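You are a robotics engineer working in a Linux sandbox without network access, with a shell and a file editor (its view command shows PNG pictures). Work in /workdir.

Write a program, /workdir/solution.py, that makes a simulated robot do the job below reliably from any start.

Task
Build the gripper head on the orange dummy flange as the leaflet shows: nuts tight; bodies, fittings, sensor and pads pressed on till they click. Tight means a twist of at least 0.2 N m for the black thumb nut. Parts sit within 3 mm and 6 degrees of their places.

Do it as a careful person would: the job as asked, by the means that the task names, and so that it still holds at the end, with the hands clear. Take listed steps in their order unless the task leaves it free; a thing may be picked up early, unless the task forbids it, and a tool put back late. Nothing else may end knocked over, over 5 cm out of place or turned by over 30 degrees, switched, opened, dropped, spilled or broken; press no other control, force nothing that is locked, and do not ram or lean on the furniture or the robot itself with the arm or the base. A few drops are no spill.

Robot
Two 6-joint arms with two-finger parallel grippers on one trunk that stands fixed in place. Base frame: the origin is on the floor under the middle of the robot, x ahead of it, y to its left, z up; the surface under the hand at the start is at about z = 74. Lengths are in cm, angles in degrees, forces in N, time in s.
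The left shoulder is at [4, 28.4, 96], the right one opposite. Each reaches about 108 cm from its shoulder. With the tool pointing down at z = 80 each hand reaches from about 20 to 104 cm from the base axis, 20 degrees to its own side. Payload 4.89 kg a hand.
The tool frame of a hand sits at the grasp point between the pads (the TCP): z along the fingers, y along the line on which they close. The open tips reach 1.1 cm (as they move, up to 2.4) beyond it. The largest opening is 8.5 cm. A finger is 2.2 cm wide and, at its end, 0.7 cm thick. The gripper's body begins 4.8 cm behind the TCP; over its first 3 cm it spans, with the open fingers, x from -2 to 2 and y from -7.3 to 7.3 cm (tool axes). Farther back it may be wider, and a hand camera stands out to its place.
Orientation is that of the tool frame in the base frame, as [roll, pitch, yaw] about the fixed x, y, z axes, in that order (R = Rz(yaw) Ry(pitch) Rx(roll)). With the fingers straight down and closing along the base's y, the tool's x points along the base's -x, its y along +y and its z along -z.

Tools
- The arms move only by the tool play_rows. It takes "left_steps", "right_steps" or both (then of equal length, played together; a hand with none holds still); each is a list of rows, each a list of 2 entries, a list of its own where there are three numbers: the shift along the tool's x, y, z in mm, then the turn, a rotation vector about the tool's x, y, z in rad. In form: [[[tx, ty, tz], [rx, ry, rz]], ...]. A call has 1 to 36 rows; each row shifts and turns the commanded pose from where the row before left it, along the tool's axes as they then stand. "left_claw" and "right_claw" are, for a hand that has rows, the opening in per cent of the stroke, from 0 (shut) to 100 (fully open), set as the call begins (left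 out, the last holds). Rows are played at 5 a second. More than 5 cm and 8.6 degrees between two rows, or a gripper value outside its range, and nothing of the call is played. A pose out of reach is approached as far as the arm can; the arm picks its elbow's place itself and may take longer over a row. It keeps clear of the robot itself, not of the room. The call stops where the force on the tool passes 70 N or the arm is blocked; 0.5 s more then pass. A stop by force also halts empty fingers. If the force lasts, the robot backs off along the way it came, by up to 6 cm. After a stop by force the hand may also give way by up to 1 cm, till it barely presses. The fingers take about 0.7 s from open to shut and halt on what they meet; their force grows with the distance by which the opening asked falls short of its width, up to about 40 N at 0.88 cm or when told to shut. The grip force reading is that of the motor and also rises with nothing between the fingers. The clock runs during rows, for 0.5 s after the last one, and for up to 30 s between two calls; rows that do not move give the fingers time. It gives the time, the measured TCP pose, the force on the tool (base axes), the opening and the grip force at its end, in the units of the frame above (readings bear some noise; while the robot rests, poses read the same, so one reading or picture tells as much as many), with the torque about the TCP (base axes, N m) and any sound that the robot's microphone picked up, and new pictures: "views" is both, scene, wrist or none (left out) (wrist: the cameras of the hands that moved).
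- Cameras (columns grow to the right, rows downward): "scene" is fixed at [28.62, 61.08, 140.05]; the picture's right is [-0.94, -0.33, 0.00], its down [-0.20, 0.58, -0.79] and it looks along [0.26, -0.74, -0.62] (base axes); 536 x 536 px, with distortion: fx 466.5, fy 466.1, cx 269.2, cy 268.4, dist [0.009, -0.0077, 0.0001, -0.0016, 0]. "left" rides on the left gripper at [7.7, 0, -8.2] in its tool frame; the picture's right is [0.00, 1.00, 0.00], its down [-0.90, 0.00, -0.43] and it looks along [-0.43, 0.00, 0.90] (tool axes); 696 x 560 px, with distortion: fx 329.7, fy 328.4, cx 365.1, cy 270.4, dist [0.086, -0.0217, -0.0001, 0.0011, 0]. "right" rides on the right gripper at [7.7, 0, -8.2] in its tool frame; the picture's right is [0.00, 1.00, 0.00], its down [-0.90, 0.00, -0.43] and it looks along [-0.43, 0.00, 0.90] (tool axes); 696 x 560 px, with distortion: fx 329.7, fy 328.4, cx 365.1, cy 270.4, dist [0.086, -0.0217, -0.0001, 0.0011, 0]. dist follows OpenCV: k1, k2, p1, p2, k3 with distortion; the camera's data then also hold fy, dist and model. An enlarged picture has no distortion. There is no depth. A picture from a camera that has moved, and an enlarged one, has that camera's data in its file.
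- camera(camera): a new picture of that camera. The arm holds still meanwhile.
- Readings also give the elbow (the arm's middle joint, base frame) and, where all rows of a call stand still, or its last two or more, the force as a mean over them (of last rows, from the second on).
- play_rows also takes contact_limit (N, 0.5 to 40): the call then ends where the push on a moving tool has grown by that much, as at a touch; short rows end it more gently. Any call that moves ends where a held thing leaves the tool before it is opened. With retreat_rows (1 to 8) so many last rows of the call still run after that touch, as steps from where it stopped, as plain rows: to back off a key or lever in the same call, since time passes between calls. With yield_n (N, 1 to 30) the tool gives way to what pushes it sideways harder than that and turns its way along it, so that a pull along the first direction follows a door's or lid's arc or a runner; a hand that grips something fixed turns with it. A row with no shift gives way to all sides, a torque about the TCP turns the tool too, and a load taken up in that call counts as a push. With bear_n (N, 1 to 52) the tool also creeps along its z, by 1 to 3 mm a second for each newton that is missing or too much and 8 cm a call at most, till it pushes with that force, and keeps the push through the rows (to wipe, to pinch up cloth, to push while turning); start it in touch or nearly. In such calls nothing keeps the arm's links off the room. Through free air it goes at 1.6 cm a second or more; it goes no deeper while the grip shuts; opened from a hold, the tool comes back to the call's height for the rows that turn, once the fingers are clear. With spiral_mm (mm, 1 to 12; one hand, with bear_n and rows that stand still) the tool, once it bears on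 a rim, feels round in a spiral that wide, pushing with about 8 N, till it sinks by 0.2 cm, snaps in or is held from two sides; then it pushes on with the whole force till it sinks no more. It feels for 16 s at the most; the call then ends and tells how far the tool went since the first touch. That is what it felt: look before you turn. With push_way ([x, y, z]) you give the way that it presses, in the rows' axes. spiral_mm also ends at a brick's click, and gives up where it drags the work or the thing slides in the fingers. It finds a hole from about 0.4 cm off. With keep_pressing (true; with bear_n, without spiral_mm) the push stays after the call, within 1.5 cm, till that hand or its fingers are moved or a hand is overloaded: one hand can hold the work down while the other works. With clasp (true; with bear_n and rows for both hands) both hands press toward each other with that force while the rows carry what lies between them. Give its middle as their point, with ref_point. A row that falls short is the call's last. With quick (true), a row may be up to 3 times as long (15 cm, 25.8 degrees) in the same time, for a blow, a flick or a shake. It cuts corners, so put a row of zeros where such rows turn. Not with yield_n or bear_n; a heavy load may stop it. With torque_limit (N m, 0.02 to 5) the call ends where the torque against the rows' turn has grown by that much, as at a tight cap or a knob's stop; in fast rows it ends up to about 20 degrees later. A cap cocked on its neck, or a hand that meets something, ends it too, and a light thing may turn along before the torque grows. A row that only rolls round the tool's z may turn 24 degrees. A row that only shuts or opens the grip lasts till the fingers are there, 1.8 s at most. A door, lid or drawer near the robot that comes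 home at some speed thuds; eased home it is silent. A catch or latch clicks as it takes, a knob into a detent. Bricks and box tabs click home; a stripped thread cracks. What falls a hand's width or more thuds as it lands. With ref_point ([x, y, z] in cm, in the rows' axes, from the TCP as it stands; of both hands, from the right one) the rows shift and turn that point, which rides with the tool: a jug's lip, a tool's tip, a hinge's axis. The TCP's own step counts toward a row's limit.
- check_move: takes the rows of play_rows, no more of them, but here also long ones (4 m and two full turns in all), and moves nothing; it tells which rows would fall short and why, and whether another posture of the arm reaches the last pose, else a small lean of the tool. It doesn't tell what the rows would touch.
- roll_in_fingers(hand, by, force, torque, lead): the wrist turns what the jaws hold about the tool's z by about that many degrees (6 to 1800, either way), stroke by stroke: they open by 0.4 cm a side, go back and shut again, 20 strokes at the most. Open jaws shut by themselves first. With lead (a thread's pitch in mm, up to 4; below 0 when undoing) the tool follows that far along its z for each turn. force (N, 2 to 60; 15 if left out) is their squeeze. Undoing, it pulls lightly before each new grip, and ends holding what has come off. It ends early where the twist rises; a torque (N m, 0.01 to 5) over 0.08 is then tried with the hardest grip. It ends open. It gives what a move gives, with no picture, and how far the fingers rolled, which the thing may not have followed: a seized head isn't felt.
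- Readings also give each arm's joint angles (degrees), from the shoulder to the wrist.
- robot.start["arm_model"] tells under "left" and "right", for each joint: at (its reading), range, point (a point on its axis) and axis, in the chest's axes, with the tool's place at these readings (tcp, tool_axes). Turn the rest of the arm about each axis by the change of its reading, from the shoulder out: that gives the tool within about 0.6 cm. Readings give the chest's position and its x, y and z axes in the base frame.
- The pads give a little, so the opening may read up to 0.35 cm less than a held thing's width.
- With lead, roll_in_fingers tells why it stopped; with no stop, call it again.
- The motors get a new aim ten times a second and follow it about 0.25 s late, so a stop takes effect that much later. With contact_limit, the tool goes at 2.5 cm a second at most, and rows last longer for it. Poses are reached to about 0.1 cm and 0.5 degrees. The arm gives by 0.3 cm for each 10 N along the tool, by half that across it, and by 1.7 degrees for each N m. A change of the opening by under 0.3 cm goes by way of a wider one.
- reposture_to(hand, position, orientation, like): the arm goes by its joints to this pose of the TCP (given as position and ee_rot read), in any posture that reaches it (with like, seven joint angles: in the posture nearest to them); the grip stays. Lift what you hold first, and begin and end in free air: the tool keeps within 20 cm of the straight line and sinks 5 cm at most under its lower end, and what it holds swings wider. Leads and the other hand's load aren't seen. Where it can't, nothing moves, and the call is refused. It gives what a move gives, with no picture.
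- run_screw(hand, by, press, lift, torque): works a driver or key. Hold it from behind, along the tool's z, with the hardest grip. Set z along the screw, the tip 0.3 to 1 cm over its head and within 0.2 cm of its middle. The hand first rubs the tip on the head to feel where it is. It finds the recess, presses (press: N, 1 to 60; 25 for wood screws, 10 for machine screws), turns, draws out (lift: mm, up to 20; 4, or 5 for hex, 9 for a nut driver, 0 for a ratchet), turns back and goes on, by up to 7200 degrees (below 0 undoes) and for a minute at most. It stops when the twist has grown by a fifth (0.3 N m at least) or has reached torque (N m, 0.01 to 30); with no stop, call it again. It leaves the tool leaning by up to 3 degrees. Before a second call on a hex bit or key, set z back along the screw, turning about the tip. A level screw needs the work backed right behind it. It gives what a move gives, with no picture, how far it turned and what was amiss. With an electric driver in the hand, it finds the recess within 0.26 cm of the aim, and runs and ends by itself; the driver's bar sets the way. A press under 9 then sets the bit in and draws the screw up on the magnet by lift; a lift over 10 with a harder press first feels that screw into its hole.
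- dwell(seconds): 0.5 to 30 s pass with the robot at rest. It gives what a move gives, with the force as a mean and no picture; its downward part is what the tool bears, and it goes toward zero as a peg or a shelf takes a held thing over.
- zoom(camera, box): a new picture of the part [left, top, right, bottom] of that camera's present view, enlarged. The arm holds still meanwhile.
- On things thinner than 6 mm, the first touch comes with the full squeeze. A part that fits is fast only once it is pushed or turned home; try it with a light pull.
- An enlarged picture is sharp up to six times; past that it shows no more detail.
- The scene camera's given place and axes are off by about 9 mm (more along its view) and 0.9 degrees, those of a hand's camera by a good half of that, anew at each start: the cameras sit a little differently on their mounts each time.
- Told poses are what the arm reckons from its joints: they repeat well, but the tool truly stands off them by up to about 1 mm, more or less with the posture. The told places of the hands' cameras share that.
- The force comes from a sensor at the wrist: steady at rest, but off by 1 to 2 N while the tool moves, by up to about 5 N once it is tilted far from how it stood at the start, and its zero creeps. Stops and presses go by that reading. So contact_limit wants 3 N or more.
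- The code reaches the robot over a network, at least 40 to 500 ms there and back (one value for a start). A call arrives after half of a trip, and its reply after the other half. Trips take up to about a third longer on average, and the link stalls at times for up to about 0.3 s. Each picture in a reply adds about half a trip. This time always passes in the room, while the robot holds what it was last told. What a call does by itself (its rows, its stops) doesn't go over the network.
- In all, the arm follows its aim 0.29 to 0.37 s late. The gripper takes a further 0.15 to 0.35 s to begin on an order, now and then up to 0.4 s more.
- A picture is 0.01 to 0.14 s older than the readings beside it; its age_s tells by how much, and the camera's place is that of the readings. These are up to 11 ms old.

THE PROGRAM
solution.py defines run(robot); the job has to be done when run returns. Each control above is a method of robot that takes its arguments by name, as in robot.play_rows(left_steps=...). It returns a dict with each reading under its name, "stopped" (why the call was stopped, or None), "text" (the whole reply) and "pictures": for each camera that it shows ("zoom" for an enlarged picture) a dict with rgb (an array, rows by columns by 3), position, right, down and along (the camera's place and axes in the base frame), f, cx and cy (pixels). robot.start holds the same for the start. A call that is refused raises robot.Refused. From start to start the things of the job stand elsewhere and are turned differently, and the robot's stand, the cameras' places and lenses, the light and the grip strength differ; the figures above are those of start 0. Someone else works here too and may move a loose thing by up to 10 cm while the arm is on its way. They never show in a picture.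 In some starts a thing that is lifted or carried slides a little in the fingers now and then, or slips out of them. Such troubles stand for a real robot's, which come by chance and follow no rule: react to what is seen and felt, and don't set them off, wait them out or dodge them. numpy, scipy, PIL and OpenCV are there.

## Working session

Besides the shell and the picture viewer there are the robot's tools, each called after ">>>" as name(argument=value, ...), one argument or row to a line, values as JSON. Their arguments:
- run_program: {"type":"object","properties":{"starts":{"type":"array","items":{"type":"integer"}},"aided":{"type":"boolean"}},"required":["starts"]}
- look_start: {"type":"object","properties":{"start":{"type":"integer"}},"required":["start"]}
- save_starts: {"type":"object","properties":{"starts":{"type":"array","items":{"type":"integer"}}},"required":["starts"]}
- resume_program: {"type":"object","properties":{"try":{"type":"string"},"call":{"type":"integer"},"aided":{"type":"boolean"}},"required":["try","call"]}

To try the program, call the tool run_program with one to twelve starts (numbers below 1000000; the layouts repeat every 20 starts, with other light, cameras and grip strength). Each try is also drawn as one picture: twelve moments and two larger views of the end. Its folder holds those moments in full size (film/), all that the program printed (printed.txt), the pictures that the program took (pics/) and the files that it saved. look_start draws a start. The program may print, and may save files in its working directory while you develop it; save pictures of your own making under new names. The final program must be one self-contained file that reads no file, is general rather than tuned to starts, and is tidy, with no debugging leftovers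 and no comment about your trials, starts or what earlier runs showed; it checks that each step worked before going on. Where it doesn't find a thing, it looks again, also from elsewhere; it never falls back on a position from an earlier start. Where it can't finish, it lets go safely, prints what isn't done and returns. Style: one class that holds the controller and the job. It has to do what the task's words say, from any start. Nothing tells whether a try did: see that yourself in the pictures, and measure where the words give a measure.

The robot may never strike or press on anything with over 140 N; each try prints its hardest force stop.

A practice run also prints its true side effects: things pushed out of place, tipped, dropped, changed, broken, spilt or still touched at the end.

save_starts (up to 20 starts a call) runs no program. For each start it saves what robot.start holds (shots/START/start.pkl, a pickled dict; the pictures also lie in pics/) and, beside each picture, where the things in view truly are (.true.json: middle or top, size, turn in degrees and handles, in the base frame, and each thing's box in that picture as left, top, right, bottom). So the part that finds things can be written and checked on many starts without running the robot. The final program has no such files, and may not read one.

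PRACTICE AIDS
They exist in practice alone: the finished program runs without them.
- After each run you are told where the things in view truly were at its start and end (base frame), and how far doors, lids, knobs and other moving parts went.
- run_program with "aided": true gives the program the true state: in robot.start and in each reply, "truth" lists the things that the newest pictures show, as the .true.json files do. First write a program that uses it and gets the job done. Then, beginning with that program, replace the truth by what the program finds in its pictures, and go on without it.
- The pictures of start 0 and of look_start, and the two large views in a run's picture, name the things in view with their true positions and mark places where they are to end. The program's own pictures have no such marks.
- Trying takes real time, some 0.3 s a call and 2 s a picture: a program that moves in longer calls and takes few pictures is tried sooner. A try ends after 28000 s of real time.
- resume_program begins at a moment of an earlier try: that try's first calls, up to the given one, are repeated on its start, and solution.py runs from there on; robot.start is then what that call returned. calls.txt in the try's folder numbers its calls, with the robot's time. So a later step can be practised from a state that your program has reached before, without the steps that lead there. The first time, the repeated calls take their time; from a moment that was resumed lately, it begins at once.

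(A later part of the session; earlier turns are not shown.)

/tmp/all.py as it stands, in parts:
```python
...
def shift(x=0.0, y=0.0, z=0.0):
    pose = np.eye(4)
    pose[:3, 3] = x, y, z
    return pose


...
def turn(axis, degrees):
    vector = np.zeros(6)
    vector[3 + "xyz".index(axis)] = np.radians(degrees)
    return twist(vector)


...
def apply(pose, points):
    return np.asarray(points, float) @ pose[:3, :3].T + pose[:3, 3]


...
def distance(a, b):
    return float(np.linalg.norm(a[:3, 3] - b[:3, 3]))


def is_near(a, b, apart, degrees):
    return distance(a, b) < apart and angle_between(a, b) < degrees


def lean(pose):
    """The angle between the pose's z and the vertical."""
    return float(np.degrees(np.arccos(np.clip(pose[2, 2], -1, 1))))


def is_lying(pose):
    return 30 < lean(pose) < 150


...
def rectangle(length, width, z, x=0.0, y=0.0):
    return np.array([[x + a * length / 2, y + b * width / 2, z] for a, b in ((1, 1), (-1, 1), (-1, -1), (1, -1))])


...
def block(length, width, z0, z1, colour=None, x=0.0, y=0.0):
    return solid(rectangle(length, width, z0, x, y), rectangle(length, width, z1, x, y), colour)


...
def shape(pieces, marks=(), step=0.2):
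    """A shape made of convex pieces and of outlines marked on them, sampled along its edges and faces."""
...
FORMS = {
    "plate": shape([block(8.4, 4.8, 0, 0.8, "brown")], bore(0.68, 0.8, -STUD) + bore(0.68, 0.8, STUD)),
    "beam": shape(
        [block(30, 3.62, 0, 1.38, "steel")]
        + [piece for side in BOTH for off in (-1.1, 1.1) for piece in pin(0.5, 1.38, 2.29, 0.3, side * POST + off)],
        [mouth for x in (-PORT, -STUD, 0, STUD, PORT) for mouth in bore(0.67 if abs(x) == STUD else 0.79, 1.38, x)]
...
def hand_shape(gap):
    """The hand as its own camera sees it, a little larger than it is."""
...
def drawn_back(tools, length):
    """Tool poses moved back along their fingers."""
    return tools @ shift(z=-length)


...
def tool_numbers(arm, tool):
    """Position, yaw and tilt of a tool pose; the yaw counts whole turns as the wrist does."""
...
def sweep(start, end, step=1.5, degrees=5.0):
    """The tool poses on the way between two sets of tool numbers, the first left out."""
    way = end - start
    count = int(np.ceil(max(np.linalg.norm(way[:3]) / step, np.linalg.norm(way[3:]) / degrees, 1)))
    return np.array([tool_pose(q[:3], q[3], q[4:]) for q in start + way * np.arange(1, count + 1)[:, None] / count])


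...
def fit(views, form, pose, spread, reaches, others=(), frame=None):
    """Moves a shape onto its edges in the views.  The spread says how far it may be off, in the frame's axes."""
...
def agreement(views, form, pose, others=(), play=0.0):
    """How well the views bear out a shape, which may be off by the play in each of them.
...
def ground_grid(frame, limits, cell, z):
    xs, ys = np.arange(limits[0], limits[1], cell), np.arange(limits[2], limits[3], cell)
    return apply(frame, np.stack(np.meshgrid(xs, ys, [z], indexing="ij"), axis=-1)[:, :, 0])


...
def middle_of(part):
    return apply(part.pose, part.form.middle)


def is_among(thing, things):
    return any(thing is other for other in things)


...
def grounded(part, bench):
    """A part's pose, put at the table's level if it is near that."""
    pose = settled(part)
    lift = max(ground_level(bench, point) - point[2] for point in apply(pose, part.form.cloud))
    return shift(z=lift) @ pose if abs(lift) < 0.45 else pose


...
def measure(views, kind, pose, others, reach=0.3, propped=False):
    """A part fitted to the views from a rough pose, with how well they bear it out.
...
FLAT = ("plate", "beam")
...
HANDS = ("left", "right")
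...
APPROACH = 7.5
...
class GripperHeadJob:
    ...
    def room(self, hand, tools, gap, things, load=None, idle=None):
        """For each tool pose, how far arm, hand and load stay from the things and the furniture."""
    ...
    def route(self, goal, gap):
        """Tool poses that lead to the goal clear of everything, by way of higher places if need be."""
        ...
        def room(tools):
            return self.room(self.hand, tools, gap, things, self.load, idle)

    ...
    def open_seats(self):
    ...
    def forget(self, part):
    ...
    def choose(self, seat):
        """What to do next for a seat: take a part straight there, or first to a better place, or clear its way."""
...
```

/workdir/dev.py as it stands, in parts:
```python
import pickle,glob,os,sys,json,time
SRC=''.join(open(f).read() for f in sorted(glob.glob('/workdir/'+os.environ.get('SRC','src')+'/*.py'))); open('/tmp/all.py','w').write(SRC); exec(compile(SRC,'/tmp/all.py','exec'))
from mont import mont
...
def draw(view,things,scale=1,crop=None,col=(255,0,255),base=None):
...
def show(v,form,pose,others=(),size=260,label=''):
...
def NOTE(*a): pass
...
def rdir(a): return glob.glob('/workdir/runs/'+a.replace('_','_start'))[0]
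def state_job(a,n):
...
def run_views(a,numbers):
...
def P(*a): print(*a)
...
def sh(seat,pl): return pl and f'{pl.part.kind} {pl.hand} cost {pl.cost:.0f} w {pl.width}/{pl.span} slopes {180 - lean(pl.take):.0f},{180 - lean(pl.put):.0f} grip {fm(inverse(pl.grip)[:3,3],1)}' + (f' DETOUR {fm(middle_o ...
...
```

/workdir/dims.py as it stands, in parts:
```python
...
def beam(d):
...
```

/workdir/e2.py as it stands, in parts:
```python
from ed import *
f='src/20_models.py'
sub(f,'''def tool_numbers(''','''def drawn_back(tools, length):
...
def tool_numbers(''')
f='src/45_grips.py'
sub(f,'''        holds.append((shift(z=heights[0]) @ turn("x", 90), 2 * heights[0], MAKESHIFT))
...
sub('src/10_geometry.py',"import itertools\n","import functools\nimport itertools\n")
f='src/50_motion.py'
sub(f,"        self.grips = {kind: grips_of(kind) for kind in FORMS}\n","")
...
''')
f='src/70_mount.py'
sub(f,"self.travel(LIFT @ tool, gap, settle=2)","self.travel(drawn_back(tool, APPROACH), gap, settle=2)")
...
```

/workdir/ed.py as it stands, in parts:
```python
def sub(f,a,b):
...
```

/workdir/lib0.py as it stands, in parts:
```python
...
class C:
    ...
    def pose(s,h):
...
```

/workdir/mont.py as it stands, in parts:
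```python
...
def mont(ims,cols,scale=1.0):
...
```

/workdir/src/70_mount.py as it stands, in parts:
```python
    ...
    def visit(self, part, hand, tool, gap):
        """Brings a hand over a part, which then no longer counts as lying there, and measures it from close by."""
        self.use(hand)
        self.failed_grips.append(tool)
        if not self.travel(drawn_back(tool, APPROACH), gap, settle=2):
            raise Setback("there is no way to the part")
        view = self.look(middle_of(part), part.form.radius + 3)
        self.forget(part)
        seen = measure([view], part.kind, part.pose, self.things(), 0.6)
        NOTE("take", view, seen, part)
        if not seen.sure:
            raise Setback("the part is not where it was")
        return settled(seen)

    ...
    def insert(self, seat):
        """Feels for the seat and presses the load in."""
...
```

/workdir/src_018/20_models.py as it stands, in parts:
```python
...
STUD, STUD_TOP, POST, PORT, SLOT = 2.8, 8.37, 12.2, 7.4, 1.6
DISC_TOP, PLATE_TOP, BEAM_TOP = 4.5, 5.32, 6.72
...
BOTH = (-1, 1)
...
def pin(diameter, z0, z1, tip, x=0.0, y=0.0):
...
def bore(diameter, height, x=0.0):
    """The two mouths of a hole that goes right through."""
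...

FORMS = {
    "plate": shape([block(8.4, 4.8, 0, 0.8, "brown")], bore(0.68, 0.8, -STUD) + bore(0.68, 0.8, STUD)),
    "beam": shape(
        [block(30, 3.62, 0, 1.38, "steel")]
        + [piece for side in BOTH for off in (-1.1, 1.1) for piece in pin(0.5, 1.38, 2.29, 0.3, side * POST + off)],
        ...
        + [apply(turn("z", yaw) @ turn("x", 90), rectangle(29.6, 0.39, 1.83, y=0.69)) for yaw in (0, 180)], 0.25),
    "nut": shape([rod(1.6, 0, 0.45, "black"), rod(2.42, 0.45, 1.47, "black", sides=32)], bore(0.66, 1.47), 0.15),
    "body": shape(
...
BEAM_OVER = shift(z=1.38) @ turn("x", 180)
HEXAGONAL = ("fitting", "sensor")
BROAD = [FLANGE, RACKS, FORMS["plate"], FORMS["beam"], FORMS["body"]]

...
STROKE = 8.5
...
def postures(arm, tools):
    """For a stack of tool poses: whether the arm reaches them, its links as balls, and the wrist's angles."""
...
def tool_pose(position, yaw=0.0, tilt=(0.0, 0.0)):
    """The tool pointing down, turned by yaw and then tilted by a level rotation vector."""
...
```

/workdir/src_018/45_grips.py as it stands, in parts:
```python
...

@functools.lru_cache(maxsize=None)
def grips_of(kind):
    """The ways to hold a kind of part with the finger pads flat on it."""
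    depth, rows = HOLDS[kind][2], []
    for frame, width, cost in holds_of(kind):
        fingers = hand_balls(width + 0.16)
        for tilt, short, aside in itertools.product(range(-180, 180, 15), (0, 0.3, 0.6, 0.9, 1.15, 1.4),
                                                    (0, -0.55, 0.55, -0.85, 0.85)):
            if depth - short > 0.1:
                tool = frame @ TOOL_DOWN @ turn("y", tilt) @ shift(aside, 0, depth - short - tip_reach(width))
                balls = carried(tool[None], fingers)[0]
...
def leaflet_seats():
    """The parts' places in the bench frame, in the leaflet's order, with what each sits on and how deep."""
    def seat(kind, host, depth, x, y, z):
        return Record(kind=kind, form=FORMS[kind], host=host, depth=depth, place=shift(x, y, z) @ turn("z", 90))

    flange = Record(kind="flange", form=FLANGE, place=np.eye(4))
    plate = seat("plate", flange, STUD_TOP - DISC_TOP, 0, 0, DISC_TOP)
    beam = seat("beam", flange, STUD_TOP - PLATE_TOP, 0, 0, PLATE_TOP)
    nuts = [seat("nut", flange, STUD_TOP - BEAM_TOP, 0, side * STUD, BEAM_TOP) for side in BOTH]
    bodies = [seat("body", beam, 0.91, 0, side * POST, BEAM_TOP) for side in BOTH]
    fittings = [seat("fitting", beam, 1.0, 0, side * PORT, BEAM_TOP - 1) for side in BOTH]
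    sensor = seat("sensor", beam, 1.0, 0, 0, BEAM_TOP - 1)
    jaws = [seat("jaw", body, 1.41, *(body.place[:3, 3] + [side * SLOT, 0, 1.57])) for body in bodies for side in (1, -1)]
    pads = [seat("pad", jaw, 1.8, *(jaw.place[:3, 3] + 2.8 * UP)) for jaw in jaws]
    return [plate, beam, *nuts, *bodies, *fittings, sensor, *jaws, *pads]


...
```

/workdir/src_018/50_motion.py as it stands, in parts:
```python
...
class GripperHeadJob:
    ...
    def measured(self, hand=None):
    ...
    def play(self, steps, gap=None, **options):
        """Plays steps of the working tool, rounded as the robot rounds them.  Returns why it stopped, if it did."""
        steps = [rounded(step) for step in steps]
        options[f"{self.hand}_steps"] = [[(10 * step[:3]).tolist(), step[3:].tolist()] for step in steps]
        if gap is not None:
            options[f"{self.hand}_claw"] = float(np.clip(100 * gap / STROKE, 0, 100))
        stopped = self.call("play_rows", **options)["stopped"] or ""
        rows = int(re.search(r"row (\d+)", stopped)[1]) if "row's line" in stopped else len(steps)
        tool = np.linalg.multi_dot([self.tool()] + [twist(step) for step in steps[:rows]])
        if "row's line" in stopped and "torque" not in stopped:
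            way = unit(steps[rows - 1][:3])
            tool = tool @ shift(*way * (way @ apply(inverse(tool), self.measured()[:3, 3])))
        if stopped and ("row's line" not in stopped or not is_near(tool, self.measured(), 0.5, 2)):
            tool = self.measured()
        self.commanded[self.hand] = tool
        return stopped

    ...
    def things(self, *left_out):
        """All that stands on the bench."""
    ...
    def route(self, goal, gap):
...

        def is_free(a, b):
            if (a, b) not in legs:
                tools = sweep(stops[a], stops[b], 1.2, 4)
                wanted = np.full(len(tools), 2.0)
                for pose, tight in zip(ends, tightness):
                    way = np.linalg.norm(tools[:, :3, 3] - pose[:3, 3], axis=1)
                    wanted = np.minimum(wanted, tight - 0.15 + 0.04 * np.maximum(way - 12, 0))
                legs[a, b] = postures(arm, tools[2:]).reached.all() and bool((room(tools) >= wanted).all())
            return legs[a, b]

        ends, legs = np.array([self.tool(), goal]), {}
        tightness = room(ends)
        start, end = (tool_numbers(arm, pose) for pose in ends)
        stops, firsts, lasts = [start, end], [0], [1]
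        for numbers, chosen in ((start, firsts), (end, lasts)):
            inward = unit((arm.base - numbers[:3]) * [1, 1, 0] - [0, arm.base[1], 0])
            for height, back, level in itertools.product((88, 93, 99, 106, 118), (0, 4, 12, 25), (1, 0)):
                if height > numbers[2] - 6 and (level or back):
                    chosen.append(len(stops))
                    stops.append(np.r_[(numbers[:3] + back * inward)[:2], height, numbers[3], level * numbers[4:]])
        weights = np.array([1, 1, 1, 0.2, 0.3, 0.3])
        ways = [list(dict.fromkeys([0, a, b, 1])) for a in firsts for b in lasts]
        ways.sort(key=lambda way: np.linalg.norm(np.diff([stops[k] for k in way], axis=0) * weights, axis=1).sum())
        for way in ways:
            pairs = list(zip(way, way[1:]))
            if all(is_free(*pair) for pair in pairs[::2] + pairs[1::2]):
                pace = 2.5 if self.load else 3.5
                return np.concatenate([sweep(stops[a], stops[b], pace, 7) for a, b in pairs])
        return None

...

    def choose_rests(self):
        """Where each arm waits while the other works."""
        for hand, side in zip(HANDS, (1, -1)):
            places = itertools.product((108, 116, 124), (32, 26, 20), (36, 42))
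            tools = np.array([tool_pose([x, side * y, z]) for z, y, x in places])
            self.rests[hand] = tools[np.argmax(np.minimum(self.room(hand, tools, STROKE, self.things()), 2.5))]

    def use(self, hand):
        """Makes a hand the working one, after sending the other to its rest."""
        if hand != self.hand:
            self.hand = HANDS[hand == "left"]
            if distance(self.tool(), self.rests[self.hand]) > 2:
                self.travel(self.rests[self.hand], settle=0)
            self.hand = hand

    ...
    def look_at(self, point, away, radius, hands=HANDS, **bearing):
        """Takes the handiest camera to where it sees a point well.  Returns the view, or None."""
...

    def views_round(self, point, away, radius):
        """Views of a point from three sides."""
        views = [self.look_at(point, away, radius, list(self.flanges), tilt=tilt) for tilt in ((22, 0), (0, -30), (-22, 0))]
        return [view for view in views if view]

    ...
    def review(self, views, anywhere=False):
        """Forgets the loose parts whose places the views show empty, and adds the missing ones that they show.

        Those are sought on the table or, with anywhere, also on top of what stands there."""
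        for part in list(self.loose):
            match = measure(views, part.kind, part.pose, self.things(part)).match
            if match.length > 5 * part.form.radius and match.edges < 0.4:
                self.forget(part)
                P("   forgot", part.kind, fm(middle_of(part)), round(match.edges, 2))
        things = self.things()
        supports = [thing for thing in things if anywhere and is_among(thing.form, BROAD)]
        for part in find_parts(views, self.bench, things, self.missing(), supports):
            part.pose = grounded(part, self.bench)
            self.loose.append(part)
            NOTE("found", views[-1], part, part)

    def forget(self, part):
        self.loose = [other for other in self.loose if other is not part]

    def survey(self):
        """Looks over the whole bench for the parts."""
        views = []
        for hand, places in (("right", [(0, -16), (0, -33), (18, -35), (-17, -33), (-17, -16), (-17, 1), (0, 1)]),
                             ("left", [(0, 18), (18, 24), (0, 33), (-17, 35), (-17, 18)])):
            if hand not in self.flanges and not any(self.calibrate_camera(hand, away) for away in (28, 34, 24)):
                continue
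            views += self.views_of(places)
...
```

```bash
cd /workdir && cat > lg.py <<'EOF'
import sys,re,glob
d=glob.glob('/workdir/runs/'+sys.argv[1].replace('_','_start'))[0]; a,b=int(sys.argv[2]),int(sys.argv[3]); n=0
for l in open(d+'/log.txt'):
    m=re.match(r'(?:== )?(\d+) ',l); n=int(m[1]) if m else n
    if a<=n<=b and not re.match(r'\d+ \d+s \w  step=\d+ claw=100',l): print(l.rstrip()[:170])
EOF
cat > /tmp/e.py <<'EOF'
import sys; sys.path.insert(0,'/workdir')
from ed import *
sub('src/50_motion.py','''        if stopped and ("row's line" not in stopped or not is_near(tool, self.measured(), 0.5, 2)):
            tool = self.measured()
        self.commanded[self.hand] = tool
''','''        on_course = (not stopped or "row's line" in stopped) and is_near(tool, self.measured(), 0.5 if stopped else 0.8, 2)
        self.commanded[self.hand] = tool if on_course else self.measured()
''')
sub('src/70_mount.py','''        if not seen.sure:
''','''        unmoved = part.kind not in FLAT and seen.match.edges > 0.45 and distance(seen.pose, part.pose) < 0.25
        if not seen.sure and not unmoved:
''')
EOF
python /tmp/e.py; export OMP_NUM_THREADS=1; cat > t_host.py <<'EOF'
from dev import *
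old={}; exec(''.join(open(f).read() for f in sorted(glob.glob('src_017/*.py'))[:2]),old); OB=old['FORMS']['beam']
a='019_134'; job=state_job(a,245); NN=pickle.load(open(rdir(a)+'/notes.pk','rb'))['notes']
V=run_views(a,range(56,66)); host=job.mounted[1]; exp=job.flanges['left']@host.place; others=job.things(host); ims=[]
for v in V:
    h=[n for n in NN if n[1]==v.number and n[0] in('held','slid')][0]; v.screens=[Record(form=hand_shape(1.78),pose=v.tool),Record(form=FORMS[h[2]],pose=h[3])]
for k in range(len(V)):
    out=[]
    for f in (OB,FORMS['beam']):
      for reaches in ((.3,.2,.12,.08,.06),(.12,.1,.08,.06)):
        p=fit(V[max(k-1,0):k+1],f,exp,[.3,.3,.06,.3,.3,2],reaches,others); out.append(f'{(p-exp)[:3,3].round(2)} {agreement([V[k]],f,p,others).edges:.2f}')
    print(k,*out)
    if k<2: ims.append(draw(V[k],[Record(form=f,pose=exp)]))
cv2.imwrite('v/a.png',mont(ims,2,1))
EOF
python t_host.py
```

```text
0 [0.07 0.   0.03] 0.96 [ 0.06 -0.01  0.02] 0.96 [ 0.11 -0.    0.03] 0.92 [-0.09  0.09  0.12] 0.55
1 [0.08 0.03 0.05] 0.93 [0.07 0.03 0.05] 0.90 [-0.13  0.21  0.21] 0.31 [-0.13  0.12  0.13] 0.39
2 [0.08 0.02 0.04] 0.92 [0.08 0.02 0.04] 0.92 [-0.1   0.3   0.23] 0.40 [-0.16  0.34  0.27] 0.54
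3 [0.08 0.04 0.04] 0.94 [0.08 0.04 0.04] 0.94 [0.1  0.02 0.03] 0.87 [ 0.19 -0.02 -0.02] 0.36
4 [0.08 0.04 0.03] 0.93 [0.08 0.04 0.03] 0.94 [-0.18  0.37  0.28] 0.65 [-0.16  0.36  0.28] 0.63
5 [0.07 0.03 0.02] 0.92 [0.07 0.03 0.03] 0.93 [0.08 0.02 0.03] 0.94 [0.1  0.02 0.02] 0.92
6 [ 0.08 -0.02  0.02] 0.71 [ 0.08 -0.01  0.02] 0.65 [0.12 0.07 0.05] 0.23 [-0.11  0.25  0.2 ] 0.49
7 [0.09 0.   0.04] 0.92 [0.08 0.   0.04] 0.92 [-0.14  0.3   0.25] 0.46 [-0.14  0.28  0.24] 0.48
8 [0.08 0.03 0.03] 0.93 [0.08 0.03 0.03] 0.93 [0.1  0.01 0.02] 0.90 [ 0.2  -0.02 -0.03] 0.38
9 [0.07 0.03 0.03] 0.92 [0.07 0.03 0.03] 0.92 [0.14 0.02 0.02] 0.69 [ 0.19 -0.01 -0.02] 0.40
```

View /workdir/v/a.png

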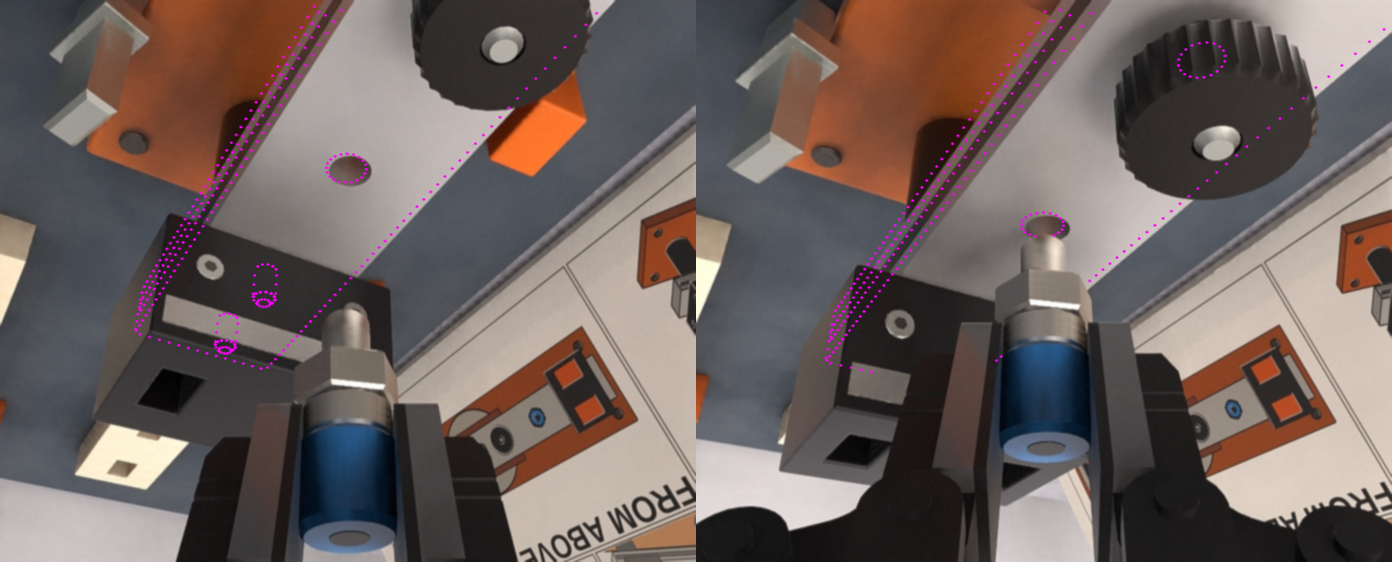

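```bash
cd /workdir && cat > /tmp/e.py <<'EOF'
import sys; sys.path.insert(0,'/workdir')
from ed import *
s=open('src/20_models.py').read()
a=s.index('    "beam": shape(\n'); b=s.index('    "nut": shape(')
s=s[:a]+'    "beam": shape(BEAM_PIECES, BEAM_HOLES + BEAM_STRIPES, 0.25),\n'+s[b:]
s=s.replace('''
FORMS = {''','''
BEAM_PIECES = [block(30, 3.62, 0, 1.38, "steel")] + [
    piece for side in BOTH for off in (-1.1, 1.1) for piece in pin(0.5, 1.38, 2.29, 0.3, side * POST + off)]
BEAM_HOLES = [mouth for x in (-PORT, -STUD, 0, STUD, PORT) for mouth in bore(0.67 if abs(x) == STUD else 0.79, 1.38, x)]
BEAM_STRIPES = [apply(turn("z", yaw) @ turn("x", 90), rectangle(29.6, 0.39, 1.83, y=0.69)) for yaw in (0, 180)]
PLAIN_BEAM = shape(BEAM_PIECES, BEAM_HOLES, 0.25)  # for fine measuring, which the stripes' close lines would mislead

FORMS = {''')
s=s.replace('FORMS["beam"], FORMS["body"]]','FORMS["beam"], PLAIN_BEAM, FORMS["body"]]')
open('src/20_models.py','w').write(s)
sub('src/45_grips.py','''0, 0, PLATE_TOP)
''','''0, 0, PLATE_TOP)
    beam.form = PLAIN_BEAM
''')
EOF
python /tmp/e.py; export OMP_NUM_THREADS=1; python lg.py 019_134 489 770 | grep '^==\|found\|take\|^!!\|forgot' | cut -c1-130; python lg.py 019_134 600 765 | grep 'held' | sed -n '1,8p'
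```

```text
!! the part slipped out of the fingers
    * found pad v134 at [47.6 -29.8 75.4] lean 90 e 0.85 x 0.96 c 1.00 L 27
== 502 pad pad lean 0 right cost 28 w 2.3 slopes 0,0 from [53.8 -30.7 75.3]
    * take pad v135 d [-0.07 -0.04 -0.02] r [0.2 0.9 -3.2] e 0.65 x 0.98 c 1.00 L 16
== 516 pad pad lean 0 right cost 34 w 2.3 slopes 15,15 from [33.6 -30.7 75.3]
    * take pad v139 d [0.02 0.00 -0.05] r [0.3 0.3 -1.8] e 0.59 x 0.92 c 1.00 L 17
== 530 pad pad lean 0 right cost 46 w 2.3 slopes 15,15 from [53.0 -19.9 75.3]
    * take pad v143 d [0.01 -0.04 -0.04] r [0.0 0.2 -1.5] e 0.57 x 0.94 c 1.00 L 17
!! there is no way to carry the part
    * found pad v146 at [53.9 12.0 75.3] lean 0 e 0.92 x 0.98 c 1.00 L 36
== 547 pad pad lean 0 right cost 11 w 2.3 slopes 0,0 from [53.9 12.0 75.3]
    * take pad v147 d [0.02 0.03 -0.05] r [-0.2 0.5 -0.1] e 0.68 x 0.98 c 1.00 L 16
== 564 pad pad lean 90 right cost 174 w 2.18 slopes 30,30 from [47.6 -29.8 75.4] DETOUR
    * take pad v152 d [-0.05 0.10 -0.12] r [-5.0 -3.7 -1.3] e 0.69 x 0.87 c 1.00 L 10
!! there is no way to carry the part
    * found pad v155 at [53.7 12.2 75.4] lean 90 e 0.90 x 0.98 c 1.00 L 40
== 581 pad pad lean 90 right cost 128 w 1.5 slopes 0,0 from [53.7 12.2 75.4] DETOUR
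    * take pad v156 d [0.01 0.01 -0.21] r [-0.2 -1.6 -0.1] e 0.70 x 0.96 c 1.00 L 15
    * found pad v161 at [53.7 11.9 75.3] lean 0 e 0.84 x 0.96 c 0.98 L 35
== 600 pad pad lean 0 right cost 14 w 2.3 slopes 0,0 from [53.7 11.9 75.3]
    * take pad v162 d [-0.04 0.03 -0.00] r [0.9 1.5 0.3] e 0.58 x 0.90 c 1.00 L 16
!! the part does not go in
    * found pad v217 at [53.9 12.1 75.4] lean 90 e 0.84 x 0.96 c 1.00 L 36
== 759 pad pad lean 90 right cost 107 w 1.5 slopes 30,60 from [53.9 12.1 75.4]
    * take pad v218 d [0.03 0.08 -0.05] r [0.5 -3.2 0.9] e 0.66 x 0.68 c 1.00 L 15
    * held pad v163 d [0.05 -0.05 -0.17] r [-0.1 0.5 -0.0] e 0.54 x 0.62 c 0.97 L 14
    * held pad v164 d [-0.01 -0.04 -0.11] r [-0.1 0.4 0.1] e 0.51 x 0.71 c 0.99 L 15
    * held pad v165 d [0.00 -0.04 -0.12] r [-0.1 0.3 0.0] e 0.42 x 0.73 c 0.99 L 14
    * held pad v166 d [0.01 -0.04 -0.11] r [-0.0 0.3 0.1] e 0.41 x 0.72 c 0.99 L 15
    * held pad v167 d [-0.02 -0.04 -0.11] r [-0.1 0.4 0.0] e 0.53 x 0.76 c 0.99 L 15
    * held pad v168 d [-0.02 -0.04 -0.11] r [-0.1 0.4 0.0] e 0.53 x 0.72 c 0.99 L 15
    * held pad v169 d [0.01 -0.04 -0.11] r [-0.0 0.3 0.0] e 0.38 x 0.76 c 0.99 L 15
    * held pad v171 d [-0.00 -0.04 -0.12] r [-0.1 0.4 0.0] e 0.48 x 0.67 c 0.99 L 15
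```

```bash
cd /workdir && export OMP_NUM_THREADS=1; cat > t_show.py <<'EOF'
from dev import *
# t_show.py run cols view[:noteview] ... : crops round the noted part
a=sys.argv[1]; NN=pickle.load(open(rdir(a)+'/notes.pk','rb'))['notes']; ims=[]
pairs=[(int(s.split(':')[0]),int(s.split(':')[-1])) for s in sys.argv[3:]]
for (k,m),v in zip(pairs,run_views(a,[p[0] for p in pairs])):
    n=[n for n in NN if n[1]==m and n[2]][0]; ims.append(show(v,FORMS[n[2]],n[3],size=200,label=f'{k} {n[0]}'))
cv2.imwrite('v/a.png',mont(ims,int(sys.argv[2]),1))
EOF
python t_show.py 019_134 7 132:134 133:134 134 152 153:155 154:155 155 156 157 159:161 160:161 161 162 163 215:217 216:217 217 218 219 248:250 249:250 250 251 252
```

```text
(no output)
```

View /workdir/v/a.png

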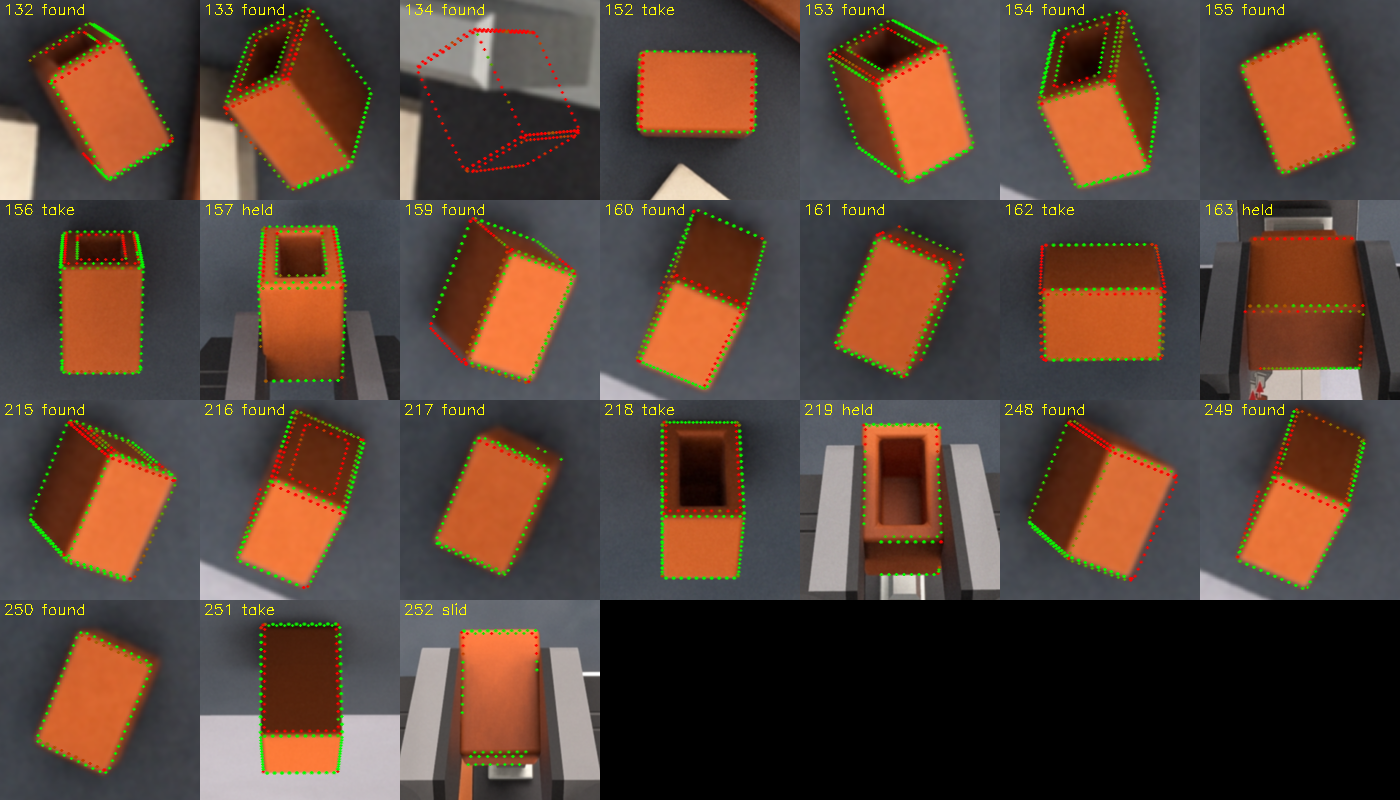

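```bash
cd /workdir && export OMP_NUM_THREADS=1; cat > t_route.py <<'EOF'
from dev import *
def why(job,tools,gap):
    idle=job.tool(HANDS[job.hand=='left']); th=job.things()
    names=['flange','racks','leaflet','machine']+[t.kind for t in th[4:]]
    R={n+str(i):job.room(job.hand,tools,gap,[t],job.load,idle) for i,(n,t) in enumerate(zip(names,th))}; R={'arm':job.room(job.hand,tools,gap,[],job.load,idle),**R}
    return [(min(R,key=lambda k:R[k][i]),round(min(r[i] for r in R.values()),1)) for i in range(len(tools))]
for a in sys.argv[1:]:
    r,n=a.split(':'); job=state_job(r,int(n)); seat=job.open_seats()[0]; pl=job.choose(seat); print(a,sh(seat,pl))
    job.hand=pl.hand; job.commanded=dict(job.rests); t=time.time()
    g=drawn_back(pl.take,APPROACH); R=job.route(g,pl.opening); print('  to',R is not None and len(R),f'{time.time()-t:.1f}s')
    if R is None: print('  ',why(job,np.array([job.tool(),g]),pl.opening),tool_numbers(job.arms[job.hand],g))
    job.forget(pl.part); job.load=Record(kind=pl.part.kind,form=pl.part.form,grip=pl.grip)
    for away in (raised,drawn_back):
        job.commanded[pl.hand]=away(pl.take,APPROACH); g=shift(z=pl.goal.depth+3.6 if pl.goal is seat else 2)@pl.put; t=time.time()
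        R=job.route(g,pl.width); print('  carry',R is not None and len(R),f'{time.time()-t:.1f}s')
        if R is None:
            arm=job.arms[job.hand]; s,e=tool_numbers(arm,job.tool()),tool_numbers(arm,g); print('  ',s,e)
            for q in (s,e): print('    up',why(job,sweep(q-[0,0,2,0,0,0],q+[0,0,14,0,0,0],2),pl.width))
EOF
python t_route.py 019_134:530 019_134:564 019_122:431 019_122:453 019_134:237 018_54:362
```

```text
019_134:530 pad right cost 46 w 2.3/2.3 slopes 15,15 grip [0.  1.  3.3]
  to 11 0.1s
  carry False 0.9s
   [ 53.976 -19.871  84.971   1.473  -0.386  14.995] [49.412  0.194 93.961  0.384 -0.101 15.   ]
    up [('body9', np.float64(2.6)), ('pad18', np.float64(1.6)), ('pad18', np.float64(1.2)), ('pad18', np.float64(2.3)), ('pad18', np.float64(2.9)), ('arm', np.float64(3.0)), ('arm', np.float64(3.0)), ('arm', np.float64(3.0))]
    up [('arm', np.float64(3.0)), ('arm', np.float64(3.0)), ('arm', np.float64(3.0)), ('arm', np.float64(3.0)), ('arm', np.float64(3.0)), ('arm', np.float64(3.0)), ('arm', np.float64(3.0)), ('arm', np.float64(3.0))]
  carry 10 0.0s
019_134:564 pad right cost 174 w 2.18/2.18 slopes 30,30 grip [1.7 1.  1.1] DETOUR [54. 12. 75.] lean 90
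  to 9 0.0s
  carry 27 0.8s
  carry 29 1.5s
019_122:431 pad left cost 39 w 1.5/1.5 slopes 15,15 grip [-0.4  0.   2.7]
  to False 0.9s
   [('arm', np.float64(3.0)), ('arm', np.float64(1.7))] [ 27.302 -35.772  84.184 -18.855  -4.848 -14.195]
  carry False 0.6s
   [ 29.139 -36.399  84.439 -18.855  -4.848 -14.195] [ 48.624 -23.875  93.429 -89.811 -15.     -0.049]
    up [('arm', np.float64(0.2)), ('arm', np.float64(-1.0)), ('arm', np.float64(-2.2)), ('arm', np.float64(-3.1)), ('arm', np.float64(-3.3)), ('arm', np.float64(-3.5)), ('arm', np.float64(-4.2)), ('arm', np.float64(-4.1))]
    up [('arm', np.float64(3.0)), ('arm', np.float64(3.0)), ('arm', np.float64(3.0)), ('arm', np.float64(3.0)), ('arm', np.float64(3.0)), ('arm', np.float64(3.0)), ('arm', np.float64(3.0)), ('arm', np.float64(3.0))]
  carry False 0.6s
   [ 27.302 -35.772  84.184 -18.855  -4.848 -14.195] [ 48.624 -23.875  93.429 -89.811 -15.     -0.049]
    up [('arm', np.float64(1.7)), ('arm', np.float64(0.4)), ('arm', np.float64(-0.8)), ('arm', np.float64(-1.5)), ('arm', np.float64(-1.8)), ('arm', np.float64(-2.2)), ('arm', np.float64(-2.8)), ('arm', np.float64(-3.0))]
    up [('arm', np.float64(3.0)), ('arm', np.float64(3.0)), ('arm', np.float64(3.0)), ('arm', np.float64(3.0)), ('arm', np.float64(3.0)), ('arm', np.float64(3.0)), ('arm', np.float64(3.0)), ('arm', np.float64(3.0))]
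019_122:453 pad left cost 35 w 1.5/1.5 slopes 15,15 grip [-0.4  0.   2.7]
  to False 0.7s
   [('arm', np.float64(3.0)), ('arm', np.float64(1.7))] [ 27.302 -35.772  84.184 -18.855  -4.848 -14.195]
  carry False 0.5s
   [ 29.139 -36.399  84.439 -18.855  -4.848 -14.195] [ 48.624 -23.875  93.429 -89.811 -15.     -0.049]
    up [('arm', np.float64(0.2)), ('arm', np.float64(-1.0)), ('arm', np.float64(-2.2)), ('arm', np.float64(-3.1)), ('arm', np.float64(-3.3)), ('arm', np.float64(-3.5)), ('arm', np.float64(-4.2)), ('arm', np.float64(-4.1))]
    up [('arm', np.float64(3.0)), ('arm', np.float64(3.0)), ('arm', np.float64(3.0)), ('arm', np.float64(3.0)), ('arm', np.float64(3.0)), ('arm', np.float64(3.0)), ('arm', np.float64(3.0)), ('arm', np.float64(3.0))]
  carry False 0.5s
   [ 27.302 -35.772  84.184 -18.855  -4.848 -14.195] [ 48.624 -23.875  93.429 -89.811 -15.     -0.049]
    up [('arm', np.float64(1.7)), ('arm', np.float64(0.4)), ('arm', np.float64(-0.8)), ('arm', np.float64(-1.5)), ('arm', np.float64(-1.8)), ('arm', np.float64(-2.2)), ('arm', np.float64(-2.8)), ('arm', np.float64(-3.0))]
    up [('arm', np.float64(3.0)), ('arm', np.float64(3.0)), ('arm', np.float64(3.0)), ('arm', np.float64(3.0)), ('arm', np.float64(3.0)), ('arm', np.float64(3.0)), ('arm', np.float64(3.0)), ('arm', np.float64(3.0))]
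019_134:237 fitting left cost 31 w 1.58/1.58 slopes 15,15 grip [-0.3  0.   4.2]
  to False 0.9s
   [('arm', np.float64(3.0)), ('arm', np.float64(0.8))] [ 25.462 -37.009  85.646 -43.903 -10.402 -10.808]
  carry False 0.6s
   [ 26.86  -38.356  85.902 -43.903 -10.402 -10.808] [ 46.81  -19.133  88.722 -59.616 -12.94   -7.587]
    up [('arm', np.float64(-0.2)), ('arm', np.float64(-1.5)), ('arm', np.float64(-2.5)), ('arm', np.float64(-2.8)), ('arm', np.float64(-2.9)), ('arm', np.float64(-3.3)), ('arm', np.float64(-3.3)), ('arm', np.float64(-3.5))]
    up [('body18', np.float64(2.0)), ('body18', np.float64(2.5)), ('arm', np.float64(3.0)), ('arm', np.float64(3.0)), ('arm', np.float64(3.0)), ('arm', np.float64(3.0)), ('arm', np.float64(3.0)), ('arm', np.float64(3.0))]
  carry 23 0.3s
018_54:362 pad right cost 51 w 2.3/2.3 slopes 30,30 grip [0.  1.  2.8]
  to 12 0.0s
  carry False 0.9s
   [ 53.951 -19.801  84.507   2.674  -1.4    29.967] [46.313  0.259 93.497 -0.034  0.018 30.   ]
    up [('body8', np.float64(2.2)), ('jaw13', np.float64(1.5)), ('pad17', np.float64(1.3)), ('pad17', np.float64(2.4)), ('pad17', np.float64(2.9)), ('arm', np.float64(3.0)), ('arm', np.float64(3.0)), ('arm', np.float64(3.0))]
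    up [('arm', np.float64(3.0)), ('arm', np.float64(3.0)), ('arm', np.float64(3.0)), ('arm', np.float64(3.0)), ('arm', np.float64(3.0)), ('arm', np.float64(3.0)), ('arm', np.float64(3.0)), ('arm', np.float64(3.0))]
  carry 12 0.1s
```

```bash
cd /workdir && cat > /tmp/e.py <<'EOF'
import sys; sys.path.insert(0,'/workdir')
from ed import *
f='src/50_motion.py'
s=open(f).read()
a=s.index('        def is_free(a, b):'); b=s.index('        tightness = room(ends)')
s=s[:a]+'''        @functools.lru_cache(maxsize=None)
        def margin(a, b):
            """The least room between two stops, not counting where it is no tighter than at the route's near end."""
            tools = sweep(stops[a], stops[b], 1.2, 4)
            ways = np.linalg.norm(tools[:, None, :3, 3] - ends[:, :3, 3], axis=2)
            rooms, excused = room(tools), (tightness - 0.15 + 0.04 * np.maximum(ways - 12, 0)).min(axis=1)
            return min(rooms[rooms < excused], default=3) if postures(arm, tools[2:]).reached.all() else -9

        ends = np.array([self.tool(), goal])
'''+s[b:]
s=s.replace('''        for way in ways:
            pairs = list(zip(way, way[1:]))
            if all(is_free(*pair) for pair in pairs[::2] + pairs[1::2]):
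                pace = 2.5 if self.load else 3.5
                return np.concatenate([sweep(stops[a], stops[b], pace, 7) for a, b in pairs])
''','''        for (wanted, pace), way in itertools.product([(2, 2.5 if self.load else 3.5), (0.8, 1.5)], ways):
            pairs = list(zip(way, way[1:]))
            if all(margin(*pair) >= wanted for pair in pairs[::2] + pairs[1::2]):
                return np.concatenate([sweep(stops[a], stops[b], pace, 7) for a, b in pairs])
''')
s=s.replace('''            ways = np.linalg.norm(tools[:, None, :3, 3] - ends[:, :3, 3], axis=2)
            rooms, excused = room(tools), (tightness - 0.15 + 0.04 * np.maximum(ways - 12, 0)).min(axis=1)''','''            apart = np.linalg.norm(tools[:, None, :3, 3] - ends[:, :3, 3], axis=2)
            rooms, excused = room(tools), (tightness - 0.15 + 0.04 * np.maximum(apart - 12, 0)).min(axis=1)''')
a=s.index('    def choose_rests(self):'); b=s.index('    def use(self, hand):')
s=s[:a]+'''    def choose_rests(self):
        """Where each arm waits while the other works: away from the flange and from what is too near for itself."""
        mat = ground_grid(self.bench, (-22, 0, -38, 36), 3, 0).reshape(-1, 3)
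        posts = apply(self.bench, [[0, side * POST, 0] for side in BOTH])
        for hand, side in zip(HANDS, (1, -1)):
            places = [*itertools.product((108, 116, 124), (32, 26, 20), (36, 42)), (110, 41, 60)]
            tools = np.array([tool_pose([x, side * y, z]) for z, y, x in places])
            needed = np.vstack([posts, mat[np.linalg.norm((mat - self.arms[hand].base)[:, :2], axis=1) < 27]])
            apart = np.linalg.norm(tools[:, None, :2, 3] - needed[:, :2], axis=2).min(axis=1)
            room = np.minimum(self.room(hand, tools, STROKE, self.things()), 2.5)
            self.rests[hand] = tools[np.argmax(room + 0.1 * (apart > 16))]

'''+s[b:]
s=s.replace('''    def views_round(self, point, away, radius):
        """Views of a point from three sides."""
        views = [self.look_at(point, away, radius, list(self.flanges), tilt=tilt) for tilt in ((22, 0), (0, -30), (-22, 0))]
''','''    def views_round(self, point, away, radius, tilts=((22, 0), (0, -30), (-22, 0))):
        """Views of a point from several sides."""
        views = [self.look_at(point, away, radius, list(self.flanges), tilt=tilt) for tilt in tilts]
''')
s=s.replace('''            part.pose = grounded(part, self.bench)
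            self.loose.append(part)
            NOTE("found", views[-1], part, part)
''','''            part.pose = grounded(part, self.bench)
            self.loose.append(part)
            NOTE("found", views[-1], part, part)
        for part in self.loose:
            if part.kind == "pad" and not is_among(part, things) and (self.mounted or is_lying(part.pose)):
                self.find_socket(part)

    def find_socket(self, pad):
        """Looks all round a pad that may have tumbled, as only its socket tells which way it lies."""
        views = self.views_round(middle_of(pad), 24, 5, ((-35, 0), (0, 35), (35, 0), (0, -35)))
        found = [measure(views, "pad", pad.pose @ tumble, self.things(pad)) for tumble in PAD_TUMBLES]
        P("   socket", len(views), [(round(lean(one.pose)), round(one.match.merit, 1)) for one in found])
        pad.pose = grounded(max(found, key=lambda one: one.match.merit + 0.3 * (lean(one.pose) < 20)), self.bench)
''')
open(f,'w').write(s)
sub('src/20_models.py','HEXAGONAL =','PAD_TUMBLES = [shift(z=1.09) @ turn("y", 90 * quarter) @ shift(z=-1.09) for quarter in range(4)]\nHEXAGONAL =')
EOF
python /tmp/e.py; export OMP_NUM_THREADS=1; sed -i 's/job=state_job(r,int(n));/job=state_job(r,int(n)); job.rests={}; job.choose_rests(); print([t[:3,3] for t in job.rests.values()]);/' t_route.py; python t_route.py 019_134:530 019_134:564 019_122:431 019_122:453 019_134:237 018_54:362; python - <<'EOF'
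from dev import *
a='019_134'; NN=pickle.load(open(rdir(a)+'/notes.pk','rb'))['notes']
for ks in ([132,133],[153,154,155],[159,160,161],[215,216,217],[215,216,218,217],[248,249,250]):
    V=run_views(a,ks); n=[n for n in NN if n[1]>=ks[-1] and n[0]=='found'][0]
    print(ks,[(round(lean(p.pose)),p.pose[:2,2].round(1),round(p.match.merit,1)) for p in [measure(V,'pad',n[3]@t,[]) for t in PAD_TUMBLES]])
EOF
cat t_plan.py
```

```text
[array([ 36.,  32., 108.]), array([ 36., -32., 108.])]
019_134:530 pad right cost 46 w 2.3/2.3 slopes 15,15 grip [0.  1.  3.3]
  to 11 0.1s
  carry 15 1.1s
  carry 10 0.0s
[array([ 36.,  32., 108.]), array([ 36., -32., 108.])]
019_134:564 pad right cost 174 w 2.18/2.18 slopes 30,30 grip [1.7 1.  1.1] DETOUR [54. 12. 75.] lean 90
  to 9 0.0s
  carry 27 1.1s
  carry 29 1.7s
[array([ 36.,  32., 108.]), array([ 36., -32., 108.])]
019_122:431 pad left cost 39 w 1.5/1.5 slopes 15,15 grip [-0.4  0.   2.7]
  to False 0.9s
   [('arm', np.float64(3.0)), ('arm', np.float64(1.7))] [ 27.302 -35.772  84.184 -18.855  -4.848 -14.195]
  carry False 0.5s
   [ 29.139 -36.399  84.439 -18.855  -4.848 -14.195] [ 48.624 -23.875  93.429 -89.811 -15.     -0.049]
    up [('arm', np.float64(0.2)), ('arm', np.float64(-1.0)), ('arm', np.float64(-2.2)), ('arm', np.float64(-3.1)), ('arm', np.float64(-3.3)), ('arm', np.float64(-3.5)), ('arm', np.float64(-4.2)), ('arm', np.float64(-4.1))]
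    up [('arm', np.float64(3.0)), ('arm', np.float64(3.0)), ('arm', np.float64(3.0)), ('arm', np.float64(3.0)), ('arm', np.float64(3.0)), ('arm', np.float64(3.0)), ('arm', np.float64(3.0)), ('arm', np.float64(3.0))]
  carry 35 0.6s
[array([ 36.,  32., 108.]), array([ 36., -32., 108.])]
019_122:453 pad left cost 35 w 1.5/1.5 slopes 15,15 grip [-0.4  0.   2.7]
  to False 0.9s
   [('arm', np.float64(3.0)), ('arm', np.float64(1.7))] [ 27.302 -35.772  84.184 -18.855  -4.848 -14.195]
  carry False 0.7s
   [ 29.139 -36.399  84.439 -18.855  -4.848 -14.195] [ 48.624 -23.875  93.429 -89.811 -15.     -0.049]
    up [('arm', np.float64(0.2)), ('arm', np.float64(-1.0)), ('arm', np.float64(-2.2)), ('arm', np.float64(-3.1)), ('arm', np.float64(-3.3)), ('arm', np.float64(-3.5)), ('arm', np.float64(-4.2)), ('arm', np.float64(-4.1))]
    up [('arm', np.float64(3.0)), ('arm', np.float64(3.0)), ('arm', np.float64(3.0)), ('arm', np.float64(3.0)), ('arm', np.float64(3.0)), ('arm', np.float64(3.0)), ('arm', np.float64(3.0)), ('arm', np.float64(3.0))]
  carry 35 0.6s
[array([ 36.,  32., 108.]), array([ 36., -32., 108.])]
019_134:237 fitting left cost 31 w 1.58/1.58 slopes 15,15 grip [-0.3  0.   4.2]
  to False 0.8s
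   [('arm', np.float64(3.0)), ('arm', np.float64(0.8))] [ 25.462 -37.009  85.646 -43.903 -10.402 -10.808]
  carry False 0.6s
   [ 26.86  -38.356  85.902 -43.903 -10.402 -10.808] [ 46.81  -19.133  88.722 -59.616 -12.94   -7.587]
    up [('arm', np.float64(-0.2)), ('arm', np.float64(-1.5)), ('arm', np.float64(-2.5)), ('arm', np.float64(-2.8)), ('arm', np.float64(-2.9)), ('arm', np.float64(-3.3)), ('arm', np.float64(-3.3)), ('arm', np.float64(-3.5))]
    up [('body18', np.float64(2.0)), ('body18', np.float64(2.5)), ('arm', np.float64(3.0)), ('arm', np.float64(3.0)), ('arm', np.float64(3.0)), ('arm', np.float64(3.0)), ('arm', np.float64(3.0)), ('arm', np.float64(3.0))]
  carry 23 0.3s
[array([ 36.,  32., 108.]), array([ 36., -32., 108.])]
018_54:362 pad right cost 51 w 2.3/2.3 slopes 30,30 grip [0.  1.  2.8]
  to 12 0.1s
  carry 18 0.9s
  carry 12 0.1s
[132, 133] [(89, array([0.8, 0.6]), np.float64(23.1)), (179, array([-0.,  0.]), np.float64(15.8)), (91, array([-0.8, -0.6]), np.float64(22.7)), (1, array([ 0., -0.]), np.float64(20.7))]
[153, 154, 155] [(89, array([0.7, 0.7]), np.float64(39.6)), (179, array([ 0., -0.]), np.float64(25.0)), (91, array([-0.7, -0.7]), np.float64(37.4)), (1, array([-0.,  0.]), np.float64(31.8))]
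[159, 160, 161] [(1, array([0., 0.]), np.float64(33.9)), (90, array([1., 0.]), np.float64(31.6)), (179, array([-0., -0.]), np.float64(26.7)), (91, array([-1. , -0.1]), np.float64(33.1))]
[215, 216, 217] [(90, array([1., 0.]), np.float64(33.5)), (178, array([-0., -0.]), np.float64(25.7)), (91, array([-1., -0.]), np.float64(29.9)), (2, array([0., 0.]), np.float64(32.8))]
[215, 216, 218, 217] [(92, array([ 1., -0.]), np.float64(36.5)), (178, array([-0., -0.]), np.float64(28.0)), (89, array([-1.,  0.]), np.float64(46.7)), (1, array([0., 0.]), np.float64(36.7))]
[248, 249, 250] [(91, array([-1., -0.]), np.float64(32.6)), (177, array([-0., -0.]), np.float64(24.8)), (89, array([1., 0.]), np.float64(31.2)), (3, array([0., 0.]), np.float64(32.1))]
from dev import *
for a in sys.argv[1:]:
    d=glob.glob(f'runs/00[67]_start{a}')[0]; job=offline_job(d); out=[]; t=time.time()
    for p in job.loose: p.pose=grounded(p,job.bench)
    for seat in job.seats: seat.pose=job.bench@seat.place
    for seat in job.seats:
        for k in range(3):
            pl=job.choose(seat)
            out.append((pl.part if pl else seat).kind[:2]+(f' {pl.hand[0]}{pl.cost:.0f}'+(f'/{slope(pl.take):.0f},{slope(pl.put):.0f}' if slope(pl.put)>5 else '')+('' if pl.goal is seat else f' DET{lean(pl.goal.pose):.0f}') if pl else f' NONE'))
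            if not pl: break
            job.hand=pl.hand; job.forget(pl.part)
            if pl.goal is seat: break
            job.loose.append(pl.goal)
        job.mounted.append(seat)
    print(a,job.bench[:2,3].round(),round(time.time()-t),'|'.join(out),flush=True)
```

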